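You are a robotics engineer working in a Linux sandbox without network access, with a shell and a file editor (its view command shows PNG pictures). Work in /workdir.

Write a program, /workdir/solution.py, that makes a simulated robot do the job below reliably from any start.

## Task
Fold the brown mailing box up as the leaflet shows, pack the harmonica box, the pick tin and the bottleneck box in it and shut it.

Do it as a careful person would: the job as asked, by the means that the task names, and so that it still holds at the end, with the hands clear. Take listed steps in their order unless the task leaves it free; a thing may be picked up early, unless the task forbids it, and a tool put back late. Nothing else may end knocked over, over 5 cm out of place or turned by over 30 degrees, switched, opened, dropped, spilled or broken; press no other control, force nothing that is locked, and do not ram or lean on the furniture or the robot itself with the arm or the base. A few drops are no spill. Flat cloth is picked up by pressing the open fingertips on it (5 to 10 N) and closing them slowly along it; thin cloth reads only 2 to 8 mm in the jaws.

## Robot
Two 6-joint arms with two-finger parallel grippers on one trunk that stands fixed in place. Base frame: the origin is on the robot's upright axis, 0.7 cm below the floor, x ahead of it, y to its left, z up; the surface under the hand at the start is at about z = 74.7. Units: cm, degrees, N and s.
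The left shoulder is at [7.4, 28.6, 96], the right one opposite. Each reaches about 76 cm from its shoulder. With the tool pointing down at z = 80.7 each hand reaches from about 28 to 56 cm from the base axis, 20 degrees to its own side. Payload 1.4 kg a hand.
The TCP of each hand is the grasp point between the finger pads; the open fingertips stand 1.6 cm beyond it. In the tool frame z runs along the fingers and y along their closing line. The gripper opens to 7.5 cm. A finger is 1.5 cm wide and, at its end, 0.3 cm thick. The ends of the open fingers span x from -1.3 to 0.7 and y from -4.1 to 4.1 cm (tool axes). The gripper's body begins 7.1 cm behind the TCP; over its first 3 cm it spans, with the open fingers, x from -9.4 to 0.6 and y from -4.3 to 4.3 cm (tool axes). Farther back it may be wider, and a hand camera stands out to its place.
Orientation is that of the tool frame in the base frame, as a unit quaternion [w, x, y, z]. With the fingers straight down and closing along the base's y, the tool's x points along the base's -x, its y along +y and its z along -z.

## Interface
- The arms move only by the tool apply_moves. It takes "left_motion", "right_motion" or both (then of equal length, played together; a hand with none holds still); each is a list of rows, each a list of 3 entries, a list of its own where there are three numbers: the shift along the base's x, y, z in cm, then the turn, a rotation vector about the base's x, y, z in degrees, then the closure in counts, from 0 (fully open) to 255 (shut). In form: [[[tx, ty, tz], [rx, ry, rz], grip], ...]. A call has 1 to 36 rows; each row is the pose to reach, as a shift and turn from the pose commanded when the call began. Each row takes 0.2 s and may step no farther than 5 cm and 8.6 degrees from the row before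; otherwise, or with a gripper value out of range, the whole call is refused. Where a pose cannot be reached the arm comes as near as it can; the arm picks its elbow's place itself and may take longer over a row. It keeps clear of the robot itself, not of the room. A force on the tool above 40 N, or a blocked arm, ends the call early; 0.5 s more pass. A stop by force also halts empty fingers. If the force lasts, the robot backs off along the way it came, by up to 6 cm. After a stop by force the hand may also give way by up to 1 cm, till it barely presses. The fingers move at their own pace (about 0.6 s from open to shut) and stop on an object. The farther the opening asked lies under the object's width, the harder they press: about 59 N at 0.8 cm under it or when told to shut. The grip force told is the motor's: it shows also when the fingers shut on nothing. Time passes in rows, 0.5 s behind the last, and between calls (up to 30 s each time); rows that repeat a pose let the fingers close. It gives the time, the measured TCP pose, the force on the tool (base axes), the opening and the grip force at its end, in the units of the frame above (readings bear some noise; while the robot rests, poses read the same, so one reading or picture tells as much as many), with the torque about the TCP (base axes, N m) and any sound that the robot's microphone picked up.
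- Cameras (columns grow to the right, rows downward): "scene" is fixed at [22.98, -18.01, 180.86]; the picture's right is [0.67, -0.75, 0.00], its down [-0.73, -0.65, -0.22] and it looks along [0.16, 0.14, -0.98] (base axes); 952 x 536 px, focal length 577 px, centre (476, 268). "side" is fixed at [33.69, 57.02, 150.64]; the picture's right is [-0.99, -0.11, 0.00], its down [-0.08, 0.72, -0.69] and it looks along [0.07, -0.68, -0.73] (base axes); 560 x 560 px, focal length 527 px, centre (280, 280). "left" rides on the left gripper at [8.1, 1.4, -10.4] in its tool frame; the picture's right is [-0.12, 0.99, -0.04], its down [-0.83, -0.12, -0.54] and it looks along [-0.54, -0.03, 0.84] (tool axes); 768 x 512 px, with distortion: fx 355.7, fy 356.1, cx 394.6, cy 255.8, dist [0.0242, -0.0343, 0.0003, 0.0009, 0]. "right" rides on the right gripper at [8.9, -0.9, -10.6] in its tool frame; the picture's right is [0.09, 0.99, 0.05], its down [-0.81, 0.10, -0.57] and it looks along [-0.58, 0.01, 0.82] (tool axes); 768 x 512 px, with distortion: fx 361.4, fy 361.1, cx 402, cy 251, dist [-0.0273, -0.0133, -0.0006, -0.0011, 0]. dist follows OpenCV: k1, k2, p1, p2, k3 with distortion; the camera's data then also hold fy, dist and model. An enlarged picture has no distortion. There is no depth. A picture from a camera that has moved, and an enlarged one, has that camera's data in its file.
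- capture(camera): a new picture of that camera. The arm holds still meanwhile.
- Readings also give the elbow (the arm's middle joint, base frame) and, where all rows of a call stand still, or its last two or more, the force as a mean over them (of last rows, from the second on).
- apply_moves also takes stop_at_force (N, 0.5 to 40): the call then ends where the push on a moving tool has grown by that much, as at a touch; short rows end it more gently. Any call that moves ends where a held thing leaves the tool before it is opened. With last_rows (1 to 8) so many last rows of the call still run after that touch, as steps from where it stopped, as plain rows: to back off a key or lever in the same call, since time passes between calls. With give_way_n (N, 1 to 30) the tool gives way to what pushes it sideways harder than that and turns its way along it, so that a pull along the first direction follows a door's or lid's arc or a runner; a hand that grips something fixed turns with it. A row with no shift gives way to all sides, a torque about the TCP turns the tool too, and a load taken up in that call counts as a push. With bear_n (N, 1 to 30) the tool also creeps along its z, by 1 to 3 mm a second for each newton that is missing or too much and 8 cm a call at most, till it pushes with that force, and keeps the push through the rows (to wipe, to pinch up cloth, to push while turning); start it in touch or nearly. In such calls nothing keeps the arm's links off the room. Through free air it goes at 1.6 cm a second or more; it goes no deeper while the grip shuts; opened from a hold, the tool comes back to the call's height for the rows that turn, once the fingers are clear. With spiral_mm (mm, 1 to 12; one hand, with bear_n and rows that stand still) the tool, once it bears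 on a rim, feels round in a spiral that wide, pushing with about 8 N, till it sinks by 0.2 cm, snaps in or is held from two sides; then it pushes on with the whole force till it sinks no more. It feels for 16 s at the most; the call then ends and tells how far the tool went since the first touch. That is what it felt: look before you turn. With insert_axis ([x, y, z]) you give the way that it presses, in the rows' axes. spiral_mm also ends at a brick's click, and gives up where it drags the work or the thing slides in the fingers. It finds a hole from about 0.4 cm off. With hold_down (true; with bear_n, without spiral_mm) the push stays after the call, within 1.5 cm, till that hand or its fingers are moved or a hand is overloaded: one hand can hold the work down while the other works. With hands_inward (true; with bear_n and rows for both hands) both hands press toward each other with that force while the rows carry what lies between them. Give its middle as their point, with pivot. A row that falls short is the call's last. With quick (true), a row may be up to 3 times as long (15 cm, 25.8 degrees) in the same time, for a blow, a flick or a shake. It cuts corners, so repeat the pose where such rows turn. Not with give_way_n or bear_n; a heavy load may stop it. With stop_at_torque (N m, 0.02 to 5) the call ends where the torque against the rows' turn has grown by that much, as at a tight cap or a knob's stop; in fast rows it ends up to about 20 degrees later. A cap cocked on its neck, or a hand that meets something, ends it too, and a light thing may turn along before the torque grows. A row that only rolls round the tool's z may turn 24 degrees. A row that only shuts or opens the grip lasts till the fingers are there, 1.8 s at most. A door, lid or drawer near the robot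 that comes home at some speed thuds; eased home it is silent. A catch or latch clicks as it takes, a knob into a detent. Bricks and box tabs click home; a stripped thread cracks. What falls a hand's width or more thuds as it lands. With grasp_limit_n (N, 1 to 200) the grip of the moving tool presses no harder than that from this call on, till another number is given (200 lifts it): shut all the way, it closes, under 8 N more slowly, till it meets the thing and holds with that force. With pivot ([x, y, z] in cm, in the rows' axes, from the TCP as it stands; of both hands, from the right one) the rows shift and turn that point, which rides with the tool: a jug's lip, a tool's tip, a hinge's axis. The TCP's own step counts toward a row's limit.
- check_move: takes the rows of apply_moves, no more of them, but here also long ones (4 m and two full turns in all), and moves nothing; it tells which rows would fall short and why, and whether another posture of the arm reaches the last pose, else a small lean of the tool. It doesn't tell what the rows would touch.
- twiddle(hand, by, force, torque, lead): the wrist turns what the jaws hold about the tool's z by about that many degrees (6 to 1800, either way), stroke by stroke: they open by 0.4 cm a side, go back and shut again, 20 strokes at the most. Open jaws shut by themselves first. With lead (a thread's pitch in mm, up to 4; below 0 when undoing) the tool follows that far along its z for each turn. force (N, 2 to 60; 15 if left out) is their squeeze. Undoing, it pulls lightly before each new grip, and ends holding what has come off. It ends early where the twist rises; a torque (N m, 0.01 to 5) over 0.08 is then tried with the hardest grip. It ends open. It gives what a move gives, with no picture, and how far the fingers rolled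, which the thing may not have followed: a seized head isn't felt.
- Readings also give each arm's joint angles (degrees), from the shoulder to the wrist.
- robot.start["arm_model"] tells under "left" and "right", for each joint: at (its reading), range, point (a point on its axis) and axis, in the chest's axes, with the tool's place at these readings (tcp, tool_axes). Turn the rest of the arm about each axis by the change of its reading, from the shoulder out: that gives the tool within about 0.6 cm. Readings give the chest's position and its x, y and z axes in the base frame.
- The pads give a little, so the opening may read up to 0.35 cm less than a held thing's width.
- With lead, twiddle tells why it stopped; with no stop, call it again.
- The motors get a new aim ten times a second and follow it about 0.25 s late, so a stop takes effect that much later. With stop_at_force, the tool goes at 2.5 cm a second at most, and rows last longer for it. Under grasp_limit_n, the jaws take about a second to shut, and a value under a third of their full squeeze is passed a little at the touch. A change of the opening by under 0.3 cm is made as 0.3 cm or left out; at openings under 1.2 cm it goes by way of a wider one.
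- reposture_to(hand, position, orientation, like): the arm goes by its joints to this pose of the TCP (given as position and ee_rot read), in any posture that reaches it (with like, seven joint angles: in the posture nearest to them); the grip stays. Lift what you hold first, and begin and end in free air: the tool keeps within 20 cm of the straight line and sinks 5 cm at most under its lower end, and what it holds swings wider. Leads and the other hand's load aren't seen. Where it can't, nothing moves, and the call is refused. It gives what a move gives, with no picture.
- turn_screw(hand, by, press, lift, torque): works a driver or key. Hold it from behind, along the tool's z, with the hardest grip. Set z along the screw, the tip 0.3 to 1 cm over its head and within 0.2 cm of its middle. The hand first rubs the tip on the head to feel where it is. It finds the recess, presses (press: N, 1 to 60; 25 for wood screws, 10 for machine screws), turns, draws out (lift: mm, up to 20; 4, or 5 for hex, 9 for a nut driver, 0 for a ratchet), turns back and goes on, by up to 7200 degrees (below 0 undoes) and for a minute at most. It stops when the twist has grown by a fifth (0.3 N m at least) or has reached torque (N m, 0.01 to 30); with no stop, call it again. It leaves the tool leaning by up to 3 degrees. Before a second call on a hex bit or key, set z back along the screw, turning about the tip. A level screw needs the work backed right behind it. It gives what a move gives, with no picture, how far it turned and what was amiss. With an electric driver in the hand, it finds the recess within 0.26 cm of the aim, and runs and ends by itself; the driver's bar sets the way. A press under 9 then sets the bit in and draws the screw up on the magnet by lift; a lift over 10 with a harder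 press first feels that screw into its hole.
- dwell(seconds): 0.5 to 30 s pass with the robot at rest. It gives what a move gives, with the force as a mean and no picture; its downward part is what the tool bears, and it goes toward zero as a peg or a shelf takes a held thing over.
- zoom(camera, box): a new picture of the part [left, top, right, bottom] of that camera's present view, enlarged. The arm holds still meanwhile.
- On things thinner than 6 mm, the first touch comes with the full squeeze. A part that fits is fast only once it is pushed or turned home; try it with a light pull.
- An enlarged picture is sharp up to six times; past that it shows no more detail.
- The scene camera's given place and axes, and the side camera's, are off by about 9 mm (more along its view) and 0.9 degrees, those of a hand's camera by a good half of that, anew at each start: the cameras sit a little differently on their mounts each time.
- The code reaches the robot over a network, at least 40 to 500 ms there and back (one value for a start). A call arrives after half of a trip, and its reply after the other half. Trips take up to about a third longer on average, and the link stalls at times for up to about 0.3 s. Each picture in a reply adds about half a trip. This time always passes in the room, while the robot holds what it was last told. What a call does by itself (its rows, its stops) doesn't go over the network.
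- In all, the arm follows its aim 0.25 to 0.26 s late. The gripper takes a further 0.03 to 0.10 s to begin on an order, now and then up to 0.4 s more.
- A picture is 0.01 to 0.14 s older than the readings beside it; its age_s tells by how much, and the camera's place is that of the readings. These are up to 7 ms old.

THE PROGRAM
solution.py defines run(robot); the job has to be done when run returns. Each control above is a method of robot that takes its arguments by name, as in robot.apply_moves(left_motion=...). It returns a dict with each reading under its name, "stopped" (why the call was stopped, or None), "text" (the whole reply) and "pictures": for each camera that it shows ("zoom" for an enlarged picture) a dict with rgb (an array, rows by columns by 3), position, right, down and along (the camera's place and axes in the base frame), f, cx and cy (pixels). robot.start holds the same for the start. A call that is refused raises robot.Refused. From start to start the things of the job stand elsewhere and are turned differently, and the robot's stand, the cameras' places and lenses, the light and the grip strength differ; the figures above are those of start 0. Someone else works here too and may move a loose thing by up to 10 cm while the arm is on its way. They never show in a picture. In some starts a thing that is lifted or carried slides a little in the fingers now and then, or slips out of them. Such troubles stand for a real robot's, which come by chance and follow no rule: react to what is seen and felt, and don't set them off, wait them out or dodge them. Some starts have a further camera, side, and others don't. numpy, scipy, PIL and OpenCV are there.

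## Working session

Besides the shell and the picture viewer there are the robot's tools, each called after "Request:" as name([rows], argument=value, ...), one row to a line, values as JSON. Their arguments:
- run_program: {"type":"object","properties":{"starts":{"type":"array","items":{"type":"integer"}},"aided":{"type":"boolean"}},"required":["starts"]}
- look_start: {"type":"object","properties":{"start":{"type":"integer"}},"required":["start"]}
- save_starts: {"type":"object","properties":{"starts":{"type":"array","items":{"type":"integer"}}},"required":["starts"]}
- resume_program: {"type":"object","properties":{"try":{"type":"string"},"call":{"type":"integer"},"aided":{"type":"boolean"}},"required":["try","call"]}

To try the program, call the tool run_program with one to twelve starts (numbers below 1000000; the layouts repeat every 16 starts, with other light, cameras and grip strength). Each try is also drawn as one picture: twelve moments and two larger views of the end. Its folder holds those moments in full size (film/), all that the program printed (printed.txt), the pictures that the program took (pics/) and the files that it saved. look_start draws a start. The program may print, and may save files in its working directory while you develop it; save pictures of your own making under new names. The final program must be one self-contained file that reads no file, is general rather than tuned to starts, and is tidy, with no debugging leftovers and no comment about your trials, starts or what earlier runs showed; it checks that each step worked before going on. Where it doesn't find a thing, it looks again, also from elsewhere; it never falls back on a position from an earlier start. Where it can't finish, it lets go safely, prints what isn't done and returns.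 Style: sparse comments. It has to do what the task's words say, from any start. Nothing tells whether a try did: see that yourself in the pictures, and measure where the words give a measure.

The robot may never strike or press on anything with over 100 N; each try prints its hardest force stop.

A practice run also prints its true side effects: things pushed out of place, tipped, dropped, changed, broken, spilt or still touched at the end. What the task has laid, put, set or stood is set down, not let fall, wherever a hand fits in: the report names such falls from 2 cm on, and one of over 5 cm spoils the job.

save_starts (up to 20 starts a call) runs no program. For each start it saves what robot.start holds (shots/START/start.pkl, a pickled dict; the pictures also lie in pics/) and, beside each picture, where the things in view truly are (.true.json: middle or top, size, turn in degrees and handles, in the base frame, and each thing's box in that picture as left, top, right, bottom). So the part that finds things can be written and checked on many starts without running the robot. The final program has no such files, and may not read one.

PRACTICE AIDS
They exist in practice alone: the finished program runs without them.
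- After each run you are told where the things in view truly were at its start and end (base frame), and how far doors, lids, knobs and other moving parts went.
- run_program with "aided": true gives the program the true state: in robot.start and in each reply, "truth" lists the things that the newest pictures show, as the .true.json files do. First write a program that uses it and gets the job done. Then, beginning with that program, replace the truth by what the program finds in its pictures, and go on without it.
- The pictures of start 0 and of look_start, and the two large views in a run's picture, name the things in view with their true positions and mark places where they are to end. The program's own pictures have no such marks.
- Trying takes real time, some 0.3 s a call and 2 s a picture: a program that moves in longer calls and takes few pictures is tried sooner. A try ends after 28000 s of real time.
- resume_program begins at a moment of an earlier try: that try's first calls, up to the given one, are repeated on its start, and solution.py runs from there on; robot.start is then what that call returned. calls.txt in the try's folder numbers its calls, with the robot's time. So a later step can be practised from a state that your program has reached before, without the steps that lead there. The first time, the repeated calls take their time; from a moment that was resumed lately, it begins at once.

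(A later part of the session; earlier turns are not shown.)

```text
truly, parts that move: brown mailing box right back ear turns from 90 (shut) to 0 (open) degrees: 0 at the start, -20.4 to 151.1 on the way, 89.9 at the end; brown mailing box back wall turns from 90 (shut) to 0 (open) degrees: -0 at the start, -2.5 to 90.5 on the way, 87.7 at the end; brown mailing box right lid wing turns from 90 (shut) to 0 (open) degrees: 0 at the start, 0 to 152.6 on the way, 90.7 at the end; brown mailing box lid turns from 90 (shut) to 0 (open) degrees: -0 at the start, -1.9 to 94.5 on the way, 94.5 at the end; brown mailing box right side turns from 90 (shut) to 0 (open) degrees: 0 at the start, 0 to 143.5 on the way, 89.6 at the end; brown mailing box left back ear turns from 90 (shut) to 0 (open) degrees: 0 at the start, -14.3 to 152 on the way, 89.9 at the end; brown mailing box left lid wing turns from 90 (shut) to 0 (open) degrees: 0 at the start, 0 to 162.2 on the way, 96 at the end; brown mailing box lid flap turns from 90 (shut) to 0 (open) degrees: 0 at the start, 0 to 105.7 on the way, 85.3 at the end

start 4807: the program ran to its end; ended at 1073 s after 544 calls; force stops 1, the hardest at 40 N; side effects: none; picture: runs/109_start4807/film.png
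truly, at the start (base frame, cm): brown mailing box middle [36.7, 19.4, 73.7], turned 170.0 degrees; harmonica box middle [66.9, 11.5, 75.8], turned 157.0 degrees; brown mailing box inside top [36.7, 19.2, 73.9], turned 170.0 degrees; pick tin middle [66.4, 4.9, 75.6], turned 166.0 degrees; bottleneck box middle [61.2, -2.2, 76.0], turned 83.0 degrees; teal band t-shirt middle [32.4, -41.2, 76.7], its own corners (two of the hem, then the upper outer ends) [[24.5, -41.4, 73.7], [31.7, -40.8, 73.7], [37.0, -51.3, 73.7], [27.2, -33.4, 73.7]], the middle of its top edge [40.7, -43.8, 74.1], 20% lying open; brown mailing box right side middle [25.6, 21.2, 73.7], turned to 0.0 degrees (shut 90.0, open 0.0); brown mailing box front wall middle [38.7, 30.9, 73.7], turned to -0.0 degrees (shut 90.0, open 0.0); brown mailing box right front ear middle [27.6, 32.8, 73.7], turned to -0.0 degrees (shut 90.0, open 0.0); brown mailing box wall top middle [39.1, 33.8, 73.7], turned to -0.0 degrees (shut 90.0, open 0.0); brown mailing box back wall middle [34.7, 7.8, 73.7], turned to -0.0 degrees (shut 90.0, open 0.0); folded teal t-shirt middle [58.6, -48.2, 76.5]; brown mailing box right back ear middle [23.7, 9.7, 73.7], turned to 0.0 degrees (shut 90.0, open 0.0); brown mailing box left side middle [47.8, 17.5, 73.7], turned to 0.0 degrees (shut 90.0, open 0.0); brown mailing box inner wall middle [39.6, 36.6, 73.7], turned to 0.0 degrees (shut 90.0, open 0.0); folded teal t-shirt middle [58.1, -47.5, 74.5]
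truly, at the end (base frame, cm): brown mailing box middle [39.4, 5.0, 73.7], turned 178.0 degrees; harmonica box middle [39.0, 1.2, 75.2], turned 178.0 degrees; brown mailing box inside top [39.4, 4.8, 73.9], turned 178.0 degrees; pick tin middle [43.5, 7.3, 75.0], turned 134.0 degrees; bottleneck box middle [36.9, 7.6, 75.4], turned -2.0 degrees; teal band t-shirt middle [32.5, -40.9, 76.5], its own corners (two of the hem, then the upper outer ends) [[24.5, -41.4, 73.7], [31.7, -40.8, 73.7], [37.0, -51.2, 73.7], [27.2, -33.4, 73.7]], the middle of its top edge [40.7, -43.8, 74.1], 20% lying open
truly, parts that move: brown mailing box right side turns from 90 (shut) to 0 (open) degrees: 0 at the start, 0 to 134.1 on the way, 89.6 at the end; brown mailing box front wall turns from 90 (shut) to 0 (open) degrees: -0 at the start, -0 to 93.6 on the way, 89.5 at the end; brown mailing box right front ear turns from 90 (shut) to 0 (open) degrees: -0 at the start, -1.4 to 130.7 on the way, 89.6 at the end; brown mailing box wall top turns from 90 (shut) to 0 (open) degrees: -0 at the start, -0.1 to 97.4 on the way, 80.5 at the end; brown mailing box back wall turns from 90 (shut) to 0 (open) degrees: -0 at the start, -2.4 to 90.5 on the way, 87.7 at the end; brown mailing box right back ear turns from 90 (shut) to 0 (open) degrees: 0 at the start, 0 to 150.8 on the way, 89.9 at the end; brown mailing box left side turns from 90 (shut) to 0 (open) degrees: 0 at the start, 0 to 146.8 on the way, 89.6 at the end; brown mailing box inner wall turns from 90 (shut) to 0 (open) degrees: 0 at the start, 0 to 110 on the way, 98.6 at the end

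start 4808: the program ran to its end; ended at 1233 s after 584 calls; force stops 0; side effects: none; picture: runs/109_start4808/film.png
truly, at the start (base frame, cm): brown mailing box middle [30.0, 8.8, 73.8], turned 169.0 degrees; harmonica box middle [55.1, -11.5, 75.9], turned -164.0 degrees; brown mailing box inside top [30.0, 8.6, 73.9], turned 169.0 degrees; pick tin middle [58.2, -19.2, 75.6], turned -130.0 degrees; bottleneck box middle [56.3, -27.4, 76.2], turned 127.0 degrees; teal band t-shirt middle [27.1, -55.1, 76.8], its own corners (two of the hem, then the upper outer ends) [[19.2, -55.4, 73.8], [26.4, -54.7, 73.8], [31.8, -65.1, 73.8], [21.8, -47.3, 73.8]], the middle of its top edge [35.4, -57.5, 74.1], 20% lying open; brown mailing box left side middle [41.0, 6.7, 73.8], turned to 0.0 degrees (shut 90.0, open 0.0); brown mailing box front wall middle [32.2, 20.3, 73.8], turned to -0.0 degrees (shut 90.0, open 0.0); brown mailing box back wall middle [27.8, -2.7, 73.8], turned to -0.0 degrees (shut 90.0, open 0.0); brown mailing box left front ear middle [43.2, 18.2, 73.8], turned to -0.0 degrees (shut 90.0, open 0.0); brown mailing box left back ear middle [38.8, -4.8, 73.8], turned to 0.0 degrees (shut 90.0, open 0.0); brown mailing box right side middle [19.0, 10.9, 73.8], turned to 0.0 degrees (shut 90.0, open 0.0); brown mailing box wall top middle [32.8, 23.2, 73.8], turned to -0.0 degrees (shut 90.0, open 0.0); brown mailing box inner wall middle [33.3, 26.0, 73.8], turned to 0.0 degrees (shut 90.0, open 0.0); brown mailing box right front ear middle [21.2, 22.5, 73.8], turned to -0.0 degrees (shut 90.0, open 0.0); brown mailing box right back ear middle [16.8, -0.5, 73.8], turned to 0.0 degrees (shut 90.0, open 0.0)
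truly, at the end (base frame, cm): brown mailing box middle [38.7, 2.0, 73.8], turned 176.0 degrees; harmonica box middle [37.4, 5.7, 75.2], turned 176.0 degrees; brown mailing box inside top [38.7, 1.8, 73.9], turned 176.0 degrees; pick tin middle [42.4, -0.8, 75.0], turned -164.0 degrees; bottleneck box middle [35.3, 0.0, 75.5], turned 176.0 degrees; teal band t-shirt middle [27.1, -55.1, 76.8], its own corners (two of the hem, then the upper outer ends) [[19.2, -55.4, 73.8], [26.4, -54.7, 73.8], [31.8, -65.1, 73.8], [21.8, -47.3, 73.8]], the middle of its top edge [35.4, -57.5, 74.1], 20% lying open; folded teal t-shirt middle [53.7, -55.6, 76.6]; folded teal t-shirt middle [53.0, -55.2, 74.6]
truly, parts that move: brown mailing box left side turns from 90 (shut) to 0 (open) degrees: 0 at the start, 0 to 142.2 on the way, 89.6 at the end; brown mailing box front wall turns from 90 (shut) to 0 (open) degrees: -0 at the start, -0 to 93.7 on the way, 89.5 at the end; brown mailing box back wall turns from 90 (shut) to 0 (open) degrees: -0 at the start, -2.7 to 90.5 on the way, 87.7 at the end; brown mailing box left front ear turns from 90 (shut) to 0 (open) degrees: -0 at the start, -17 to 131.2 on the way, 89.6 at the end; brown mailing box left back ear turns from 90 (shut) to 0 (open) degrees: 0 at the start, -17 to 152 on the way, 89.9 at the end; brown mailing box right side turns from 90 (shut) to 0 (open) degrees: 0 at the start, 0 to 138.6 on the way, 89.6 at the end; brown mailing box wall top turns from 90 (shut) to 0 (open) degrees: -0 at the start, -0 to 97.8 on the way, 79.9 at the end; brown mailing box inner wall turns from 90 (shut) to 0 (open) degrees: 0 at the start, 0 to 106.5 on the way, 99.2 at the end

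start 4809: the program ran to its end; ended at 1054 s after 569 calls; force stops 0; side effects: none; picture: runs/109_start4809/film.png
truly, at the start (base frame, cm): brown mailing box middle [39.7, 15.1, 75.1], turned -166.0 degrees; harmonica box middle [67.7, 13.6, 77.0], turned -152.0 degrees; brown mailing box inside top [39.7, 15.0, 75.2], turned -166.0 degrees; pick tin middle [67.9, 7.5, 77.0], turned -119.0 degrees; bottleneck box middle [65.2, -0.6, 77.2], turned -57.0 degrees; brown mailing box front wall middle [36.9, 26.5, 75.1], turned to -0.0 degrees (shut 90.0, open 0.0); brown mailing box wall top middle [36.2, 29.3, 75.1], turned to -0.0 degrees (shut 90.0, open 0.0); brown mailing box inner wall middle [35.6, 32.1, 75.1], turned to 0.0 degrees (shut 90.0, open 0.0); brown mailing box right back ear middle [31.6, 1.1, 75.1], turned to 0.0 degrees (shut 90.0, open 0.0); brown mailing box right lid wing middle [35.3, -9.9, 75.1], turned to 0.0 degrees (shut 90.0, open 0.0); brown mailing box left front ear middle [47.8, 29.2, 75.1], turned to -0.0 degrees (shut 90.0, open 0.0); brown mailing box right front ear middle [26.0, 23.9, 75.1], turned to -0.0 degrees (shut 90.0, open 0.0); brown mailing box left side middle [50.6, 17.8, 75.1], turned to 0.0 degrees (shut 90.0, open 0.0); brown mailing box right side middle [28.8, 12.5, 75.1], turned to 0.0 degrees (shut 90.0, open 0.0); brown mailing box back wall middle [42.5, 3.7, 75.1], turned to -0.0 degrees (shut 90.0, open 0.0); brown mailing box lid middle [45.1, -7.1, 75.1], turned to 0.0 degrees (shut 90.0, open 0.0)
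truly, at the end (base frame, cm): brown mailing box middle [40.8, 4.1, 75.1], turned 178.0 degrees; harmonica box middle [41.2, 0.4, 76.4], turned 178.0 degrees; brown mailing box inside top [40.8, 3.9, 75.2], turned 178.0 degrees; pick tin middle [36.8, 7.2, 76.4], turned -92.0 degrees; bottleneck box middle [44.4, 7.0, 76.6], turned -62.0 degrees; teal band t-shirt middle [43.2, -45.3, 78.1], its own corners (two of the hem, then the upper outer ends) [[35.3, -46.0, 75.1], [42.5, -45.0, 75.0], [48.4, -55.1, 75.0], [37.5, -37.8, 75.0]], the middle of its top edge [51.6, -47.4, 75.4], 20% lying open
truly, parts that move: brown mailing box front wall turns from 90 (shut) to 0 (open) degrees: -0 at the start, -0 to 93.5 on the way, 89.5 at the end; brown mailing box wall top turns from 90 (shut) to 0 (open) degrees: -0 at the start, -0 to 97.3 on the way, 79.7 at the end; brown mailing box inner wall turns from 90 (shut) to 0 (open) degrees: 0 at the start, 0 to 107.1 on the way, 99.4 at the end; brown mailing box right back ear turns from 90 (shut) to 0 (open) degrees: 0 at the start, -9.9 to 151.2 on the way, 89.9 at the end; brown mailing box right lid wing turns from 90 (shut) to 0 (open) degrees: 0 at the start, 0 to 152.9 on the way, 90.8 at the end; brown mailing box left front ear turns from 90 (shut) to 0 (open) degrees: -0 at the start, -14 to 132 on the way, 89.6 at the end; brown mailing box right front ear turns from 90 (shut) to 0 (open) degrees: -0 at the start, -9.9 to 131 on the way, 89.6 at the end; brown mailing box left side turns from 90 (shut) to 0 (open) degrees: 0 at the start, 0 to 141.4 on the way, 89.6 at the end

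start 4810: the program ran to its end; ended at 1222 s after 596 calls; force stops 1, the hardest at 40 N; side effects: none; picture: runs/109_start4810/film.png
truly, at the start (base frame, cm): brown mailing box middle [38.5, 14.1, 74.4], turned 164.0 degrees; harmonica box middle [59.8, -23.0, 76.4], turned -25.0 degrees; brown mailing box inside top [38.5, 14.0, 74.6], turned 164.0 degrees; pick tin middle [61.7, -15.2, 76.3], turned 22.0 degrees; bottleneck box middle [68.2, -9.4, 76.6], turned 163.0 degrees; brown mailing box lid flap middle [29.5, -18.3, 74.4], turned to 0.0 degrees (shut 90.0, open 0.0); brown mailing box lid middle [32.4, -7.9, 74.4], turned to 0.0 degrees (shut 90.0, open 0.0); brown mailing box right side middle [27.7, 17.2, 74.4], turned to 0.0 degrees (shut 90.0, open 0.0); brown mailing box right lid wing middle [22.4, -5.5, 74.4], turned to 0.0 degrees (shut 90.0, open 0.0); brown mailing box left lid wing middle [42.1, -11.0, 74.4], turned to 0.0 degrees (shut 90.0, open 0.0); brown mailing box right back ear middle [24.6, 5.9, 74.4], turned to 0.0 degrees (shut 90.0, open 0.0); brown mailing box back wall middle [35.4, 2.8, 74.4], turned to -0.0 degrees (shut 90.0, open 0.0); brown mailing box right front ear middle [30.9, 28.5, 74.4], turned to -0.0 degrees (shut 90.0, open 0.0); brown mailing box front wall middle [41.7, 25.4, 74.4], turned to -0.0 degrees (shut 90.0, open 0.0); brown mailing box left back ear middle [46.2, -0.1, 74.4], turned to 0.0 degrees (shut 90.0, open 0.0); brown mailing box wall top middle [42.4, 28.2, 74.4], turned to -0.0 degrees (shut 90.0, open 0.0)
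truly, at the end (base frame, cm): brown mailing box middle [38.2, 3.5, 74.4], turned 164.0 degrees; harmonica box middle [39.7, 7.7, 75.8], turned -16.0 degrees; brown mailing box inside top [38.2, 3.3, 74.6], turned 164.0 degrees; pick tin middle [41.4, -0.1, 75.7], turned 38.0 degrees; bottleneck box middle [34.5, 1.7, 76.0], turned 134.0 degrees; teal band t-shirt middle [30.7, -48.8, 77.4], its own corners (two of the hem, then the upper outer ends) [[22.8, -48.4, 74.4], [30.1, -48.4, 74.4], [34.4, -59.2, 74.4], [26.2, -40.6, 74.4]], the middle of its top edge [38.8, -52.1, 74.8], 20% lying open
truly, parts that move: brown mailing box lid flap turns from 90 (shut) to 0 (open) degrees: 0 at the start, 0 to 106.2 on the way, 85.3 at the end; brown mailing box lid turns from 90 (shut) to 0 (open) degrees: 0 at the start, -1.2 to 94.5 on the way, 94.5 at the end; brown mailing box right side turns from 90 (shut) to 0 (open) degrees: 0 at the start, 0 to 140.6 on the way, 89.6 at the end; brown mailing box right lid wing turns from 90 (shut) to 0 (open) degrees: 0 at the start, 0 to 154.5 on the way, 91.5 at the end; brown mailing box left lid wing turns from 90 (shut) to 0 (open) degrees: 0 at the start, 0 to 160 on the way, 94.8 at the end; brown mailing box right back ear turns from 90 (shut) to 0 (open) degrees: 0 at the start, -12.5 to 151.3 on the way, 89.8 at the end; brown mailing box back wall turns from 90 (shut) to 0 (open) degrees: -0 at the start, -2.5 to 90.5 on the way, 87.7 at the end; brown mailing box right front ear turns from 90 (shut) to 0 (open) degrees: -0 at the start, -12.5 to 131.1 on the way, 89.6 at the end

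start 4811: the program ran to its end; ended at 1229 s after 557 calls; force stops 0; side effects: none; picture: runs/109_start4811/film.png
truly, at the start (base frame, cm): brown mailing box middle [25.0, 19.3, 74.4], turned -179.0 degrees; harmonica box middle [56.7, 9.6, 76.5], turned 158.0 degrees; brown mailing box inside top [25.0, 19.1, 74.5], turned -179.0 degrees; pick tin middle [55.8, 4.0, 76.3], turned -140.0 degrees; bottleneck box middle [52.3, -3.9, 76.8], turned 149.0 degrees; teal band t-shirt middle [31.3, -43.9, 77.4], its own corners (two of the hem, then the upper outer ends) [[23.5, -45.3, 74.4], [30.6, -43.6, 74.4], [37.4, -53.1, 74.4], [25.0, -36.9, 74.4]], the middle of its top edge [39.9, -45.1, 74.7], 20% lying open; brown mailing box left side middle [36.2, 19.6, 74.4], turned to 0.0 degrees (shut 90.0, open 0.0); brown mailing box left front ear middle [35.9, 31.3, 74.4], turned to -0.0 degrees (shut 90.0, open 0.0); brown mailing box front wall middle [24.7, 31.0, 74.4], turned to -0.0 degrees (shut 90.0, open 0.0); brown mailing box wall top middle [24.6, 33.9, 74.4], turned to -0.0 degrees (shut 90.0, open 0.0); brown mailing box inner wall middle [24.6, 36.7, 74.4], turned to 0.0 degrees (shut 90.0, open 0.0); folded teal t-shirt middle [56.8, -41.1, 77.2]; folded teal t-shirt middle [56.0, -41.3, 75.2]; brown mailing box left back ear middle [36.5, 7.9, 74.4], turned to 0.0 degrees (shut 90.0, open 0.0); brown mailing box back wall middle [25.3, 7.6, 74.4], turned to -0.0 degrees (shut 90.0, open 0.0); brown mailing box lid flap middle [25.8, -14.4, 74.4], turned to 0.0 degrees (shut 90.0, open 0.0)
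truly, at the end (base frame, cm): brown mailing box middle [35.8, 5.5, 74.4], turned -179.0 degrees; harmonica box middle [31.6, 5.6, 75.9], turned 92.0 degrees; brown mailing box inside top [35.8, 5.3, 74.5], turned -179.0 degrees; pick tin middle [38.2, 1.7, 75.7], turned 101.0 degrees; bottleneck box middle [38.2, 9.1, 76.1], turned -179.0 degrees; teal band t-shirt middle [31.3, -43.9, 77.4], its own corners (two of the hem, then the upper outer ends) [[23.5, -45.3, 74.4], [30.6, -43.6, 74.4], [37.4, -53.1, 74.4], [25.0, -36.9, 74.4]], the middle of its top edge [39.9, -45.1, 74.7], 20% lying open
truly, parts that move: brown mailing box left side turns from 90 (shut) to 0 (open) degrees: 0 at the start, 0 to 144 on the way, 89.6 at the end; brown mailing box left front ear turns from 90 (shut) to 0 (open) degrees: -0 at the start, -21.9 to 131.5 on the way, 89.6 at the end; brown mailing box front wall turns from 90 (shut) to 0 (open) degrees: -0 at the start, -0 to 93.3 on the way, 89.5 at the end; brown mailing box wall top turns from 90 (shut) to 0 (open) degrees: -0 at the start, -0 to 98.1 on the way, 80.1 at the end; brown mailing box inner wall turns from 90 (shut) to 0 (open) degrees: 0 at the start, 0 to 108.4 on the way, 99 at the end; brown mailing box left back ear turns from 90 (shut) to 0 (open) degrees: 0 at the start, -21.8 to 152 on the way, 89.9 at the end; brown mailing box back wall turns from 90 (shut) to 0 (open) degrees: -0 at the start, -2.5 to 90.5 on the way, 87.7 at the end; brown mailing box lid flap turns from 90 (shut) to 0 (open) degrees: 0 at the start, 0 to 106.4 on the way, 85.3 at the end
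```

```bash
cd /workdir && for d in runs/109_*; do echo "$d: $(cat $d/printed.txt | head -5)"; done; cat ends.py; python3 ends.py 109; ls runs/109_start4804 runs/109_start4804/film
```

```text
runs/109_start4800: 
runs/109_start4801: 
runs/109_start4802: 
runs/109_start4803: 
runs/109_start4804: 
runs/109_start4805: 
runs/109_start4806: 
runs/109_start4807: 
runs/109_start4808: 
runs/109_start4809: 
runs/109_start4810: 
runs/109_start4811: 
import sys,glob
from PIL import Image,ImageDraw
ds=sorted(glob.glob(f'/workdir/runs/{sys.argv[1]}_*'))
o=Image.new('RGB',(4*390,((len(ds)+3)//4)*300))
for k,d in enumerate(ds):
    fs=sorted(glob.glob(d+'/pics/*.png'))
    f=[f for f in fs if 'left' in f or 'right' in f][-1] if len(sys.argv)>2 else sorted(glob.glob(d+'/film/*.png'))[-1]
    im=Image.open(f).convert('RGB'); w,h=im.size
    im=im.crop((int(w*.2),int(h*.22),int(w*.8),int(h*.96))).resize((390,300)); ImageDraw.Draw(im).text((4,4),d.split('_')[-1],fill='white')
    o.paste(im,((k%4)*390,(k//4)*300))
o.save('/workdir/tmp/v.png')
runs/109_start4804:
calls.txt
film
film.png
pics
printed.txt
solution.py

runs/109_start4804/film:
00_0s.png
01_40s.png
02_80s.png
03_116s.png
04_165s.png
05_232s.png
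06_331s.png
07_460s.png
08_643s.png
09_755s.png
10_885s.png
11_1025s.png
```

View /workdir/runs/109_start4804/film.png

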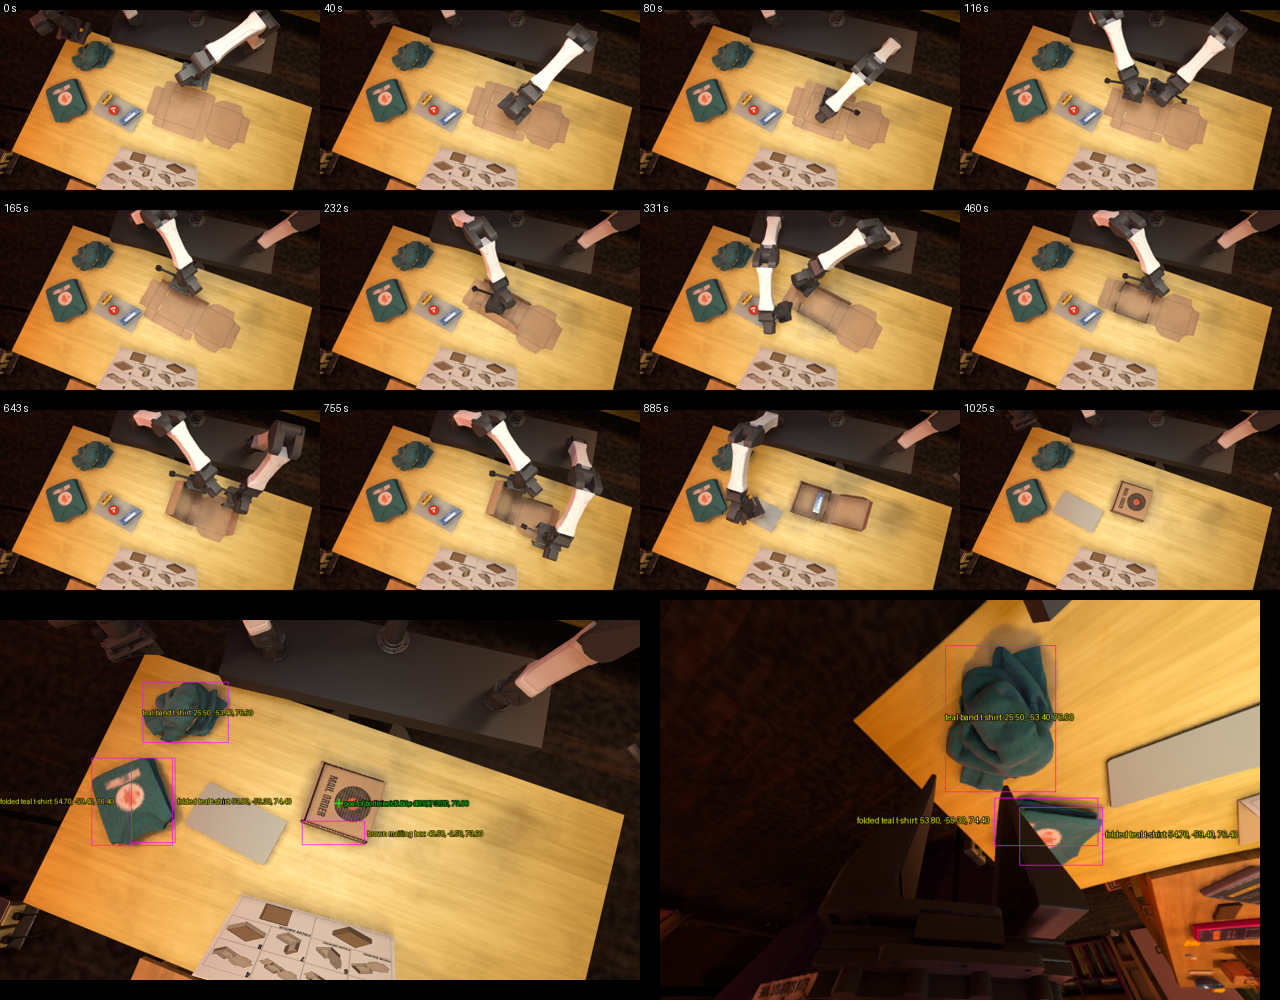

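View /workdir/tmp/v.png

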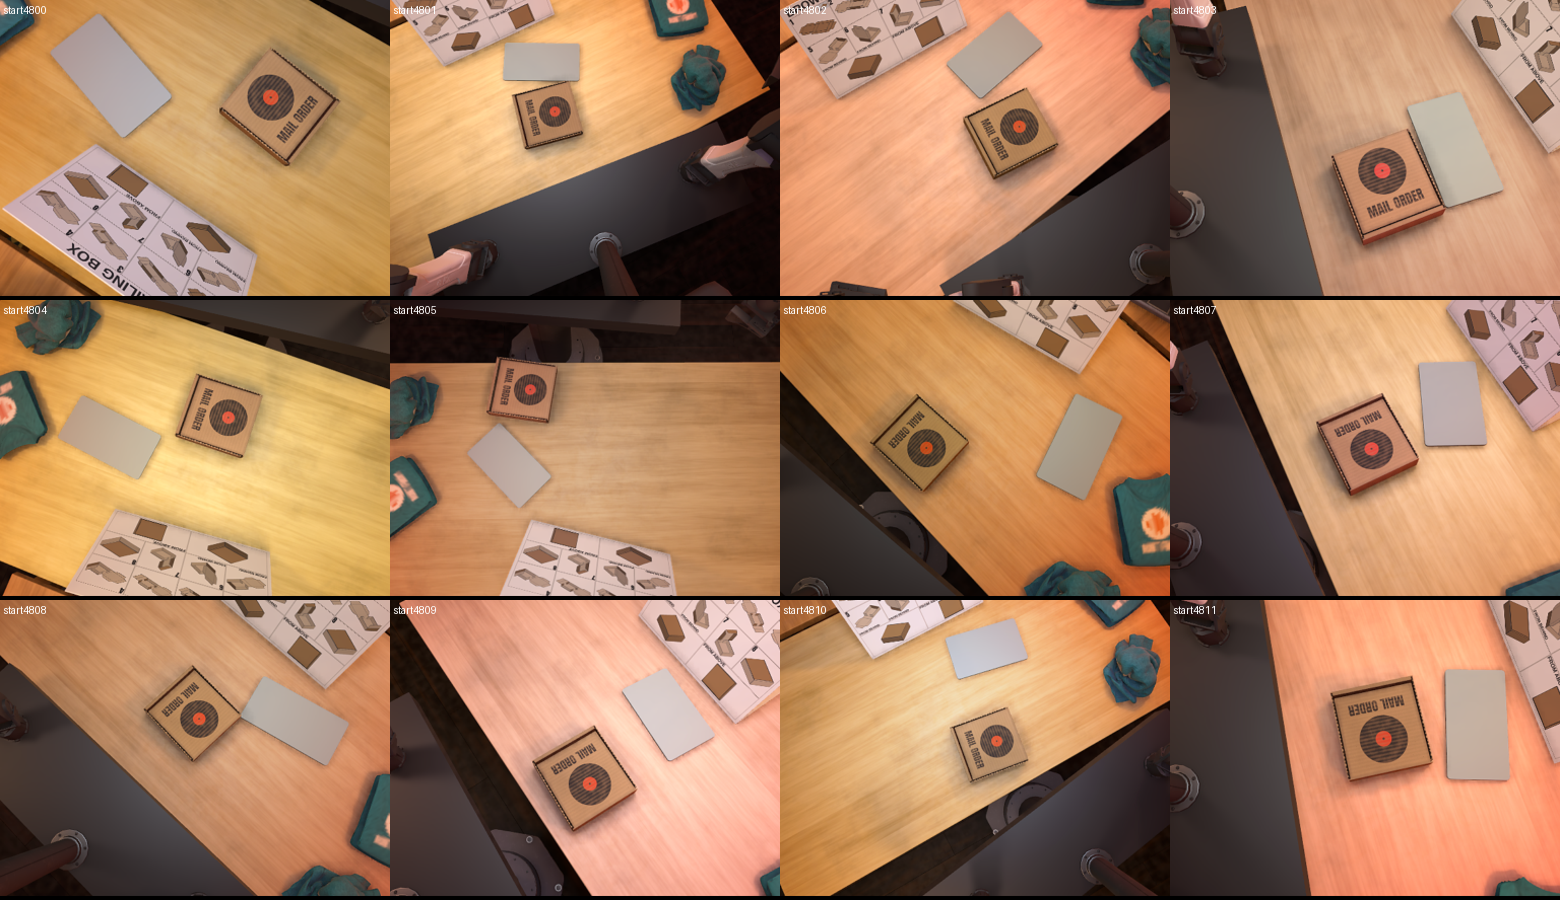

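```bash
cd /workdir && ls runs/109_start4804/pics | grep png | tail -40 | tr '\n' ' '; cat pics.py; cat sh.py
```

```text
455_zoom.png 456_zoom.png 459_right.png 460_zoom.png 467_zoom.png 468_zoom.png 469_right.png 475_zoom.png 476_zoom.png 477_right.png 478_zoom.png 479_zoom.png 480_right.png 482_right.png 483_zoom.png 491_zoom.png 492_zoom.png 493_right.png 500_zoom.png 501_zoom.png 502_right.png 503_zoom.png 504_zoom.png 505_right.png 507_right.png 508_zoom.png 514_zoom.png 515_zoom.png 516_right.png 524_zoom.png 525_zoom.png 526_right.png 527_zoom.png 528_zoom.png 529_right.png 532_right.png 533_left.png 560_zoom.png 561_zoom.png 562_right.png """contact sheet of a run's own scene zooms: RUN from to [cols] [size]"""
import sys,glob,json
import numpy as np
from PIL import Image,ImageDraw
d=sorted(glob.glob(f'/workdir/runs/{sys.argv[1]}*'))[0]; a,b=int(sys.argv[2]),int(sys.argv[3])
c=int(sys.argv[4]) if len(sys.argv)>4 else 6; s=int(sys.argv[5]) if len(sys.argv)>5 else 1560//c
fs=[f for f in sorted(glob.glob(d+'/pics/*_zoom.png')) if a<=int(f.split('/')[-1][:3])<=b]
def pos(f):
    j=json.load(open(f[:-3]+'json')); return j.get('position')
fs=[f for f in fs if pos(f)[2]>140]
p0=json.load(open(sorted(glob.glob(d+'/pics/*_scene.json'))[0]))['position']
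fs=[f for f in fs if np.allclose(pos(f),p0,atol=1)]
o=Image.new('RGB',(c*s,((len(fs)+c-1)//c)*s))
for k,f in enumerate(fs):
    im=Image.open(f).convert('RGB').resize((s,s)); ImageDraw.Draw(im).text((4,4),f.split('/')[-1][:3],fill='blue'); o.paste(im,((k%c)*s,(k//c)*s))
o.save('/workdir/tmp/v.png'); print(len(fs))
"""sh.py RUN cols n n n...: a run's own pictures"""
import cv2,numpy as np,glob,sys
d=sorted(glob.glob(f'/workdir/runs/{sys.argv[1]}*'))[0]+'/pics/'; c=int(sys.argv[2]); ns=list(map(int,sys.argv[3:])); W=1500//c
def g(n):
    f=glob.glob(d+'%03d_*.png'%n)[0]; im=cv2.imread(f)
    h,w=im.shape[:2]
    if 'zoom' in f: im=im[h//6:h*5//6+h//8,w//7:w*6//7]
    im=cv2.resize(im,(W,W*5//6)); cv2.putText(im,f.split('/')[-1],(5,20),0,0.6,(255,0,0),2); return im
ims=[g(n) for n in ns]; ims+=[0*ims[0]]*(-len(ims)%c)
cv2.imwrite('/workdir/tmp/v.png',np.vstack([np.hstack(ims[i:i+c]) for i in range(0,len(ims),c)]))
```

```bash
cd /workdir && python3 sh.py 109_start4804 3 524 526 527 529 560 562; grep -n "40 N\|force" runs/109_start4807/calls.txt | grep -v stop_at | head; head -5 runs/109_start4807/calls.txt
```

```text
1 3.1 s apply_moves
2 5.3 s apply_moves
3 5.4 s capture
4 5.5 s zoom
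5 5.7 s zoom
```

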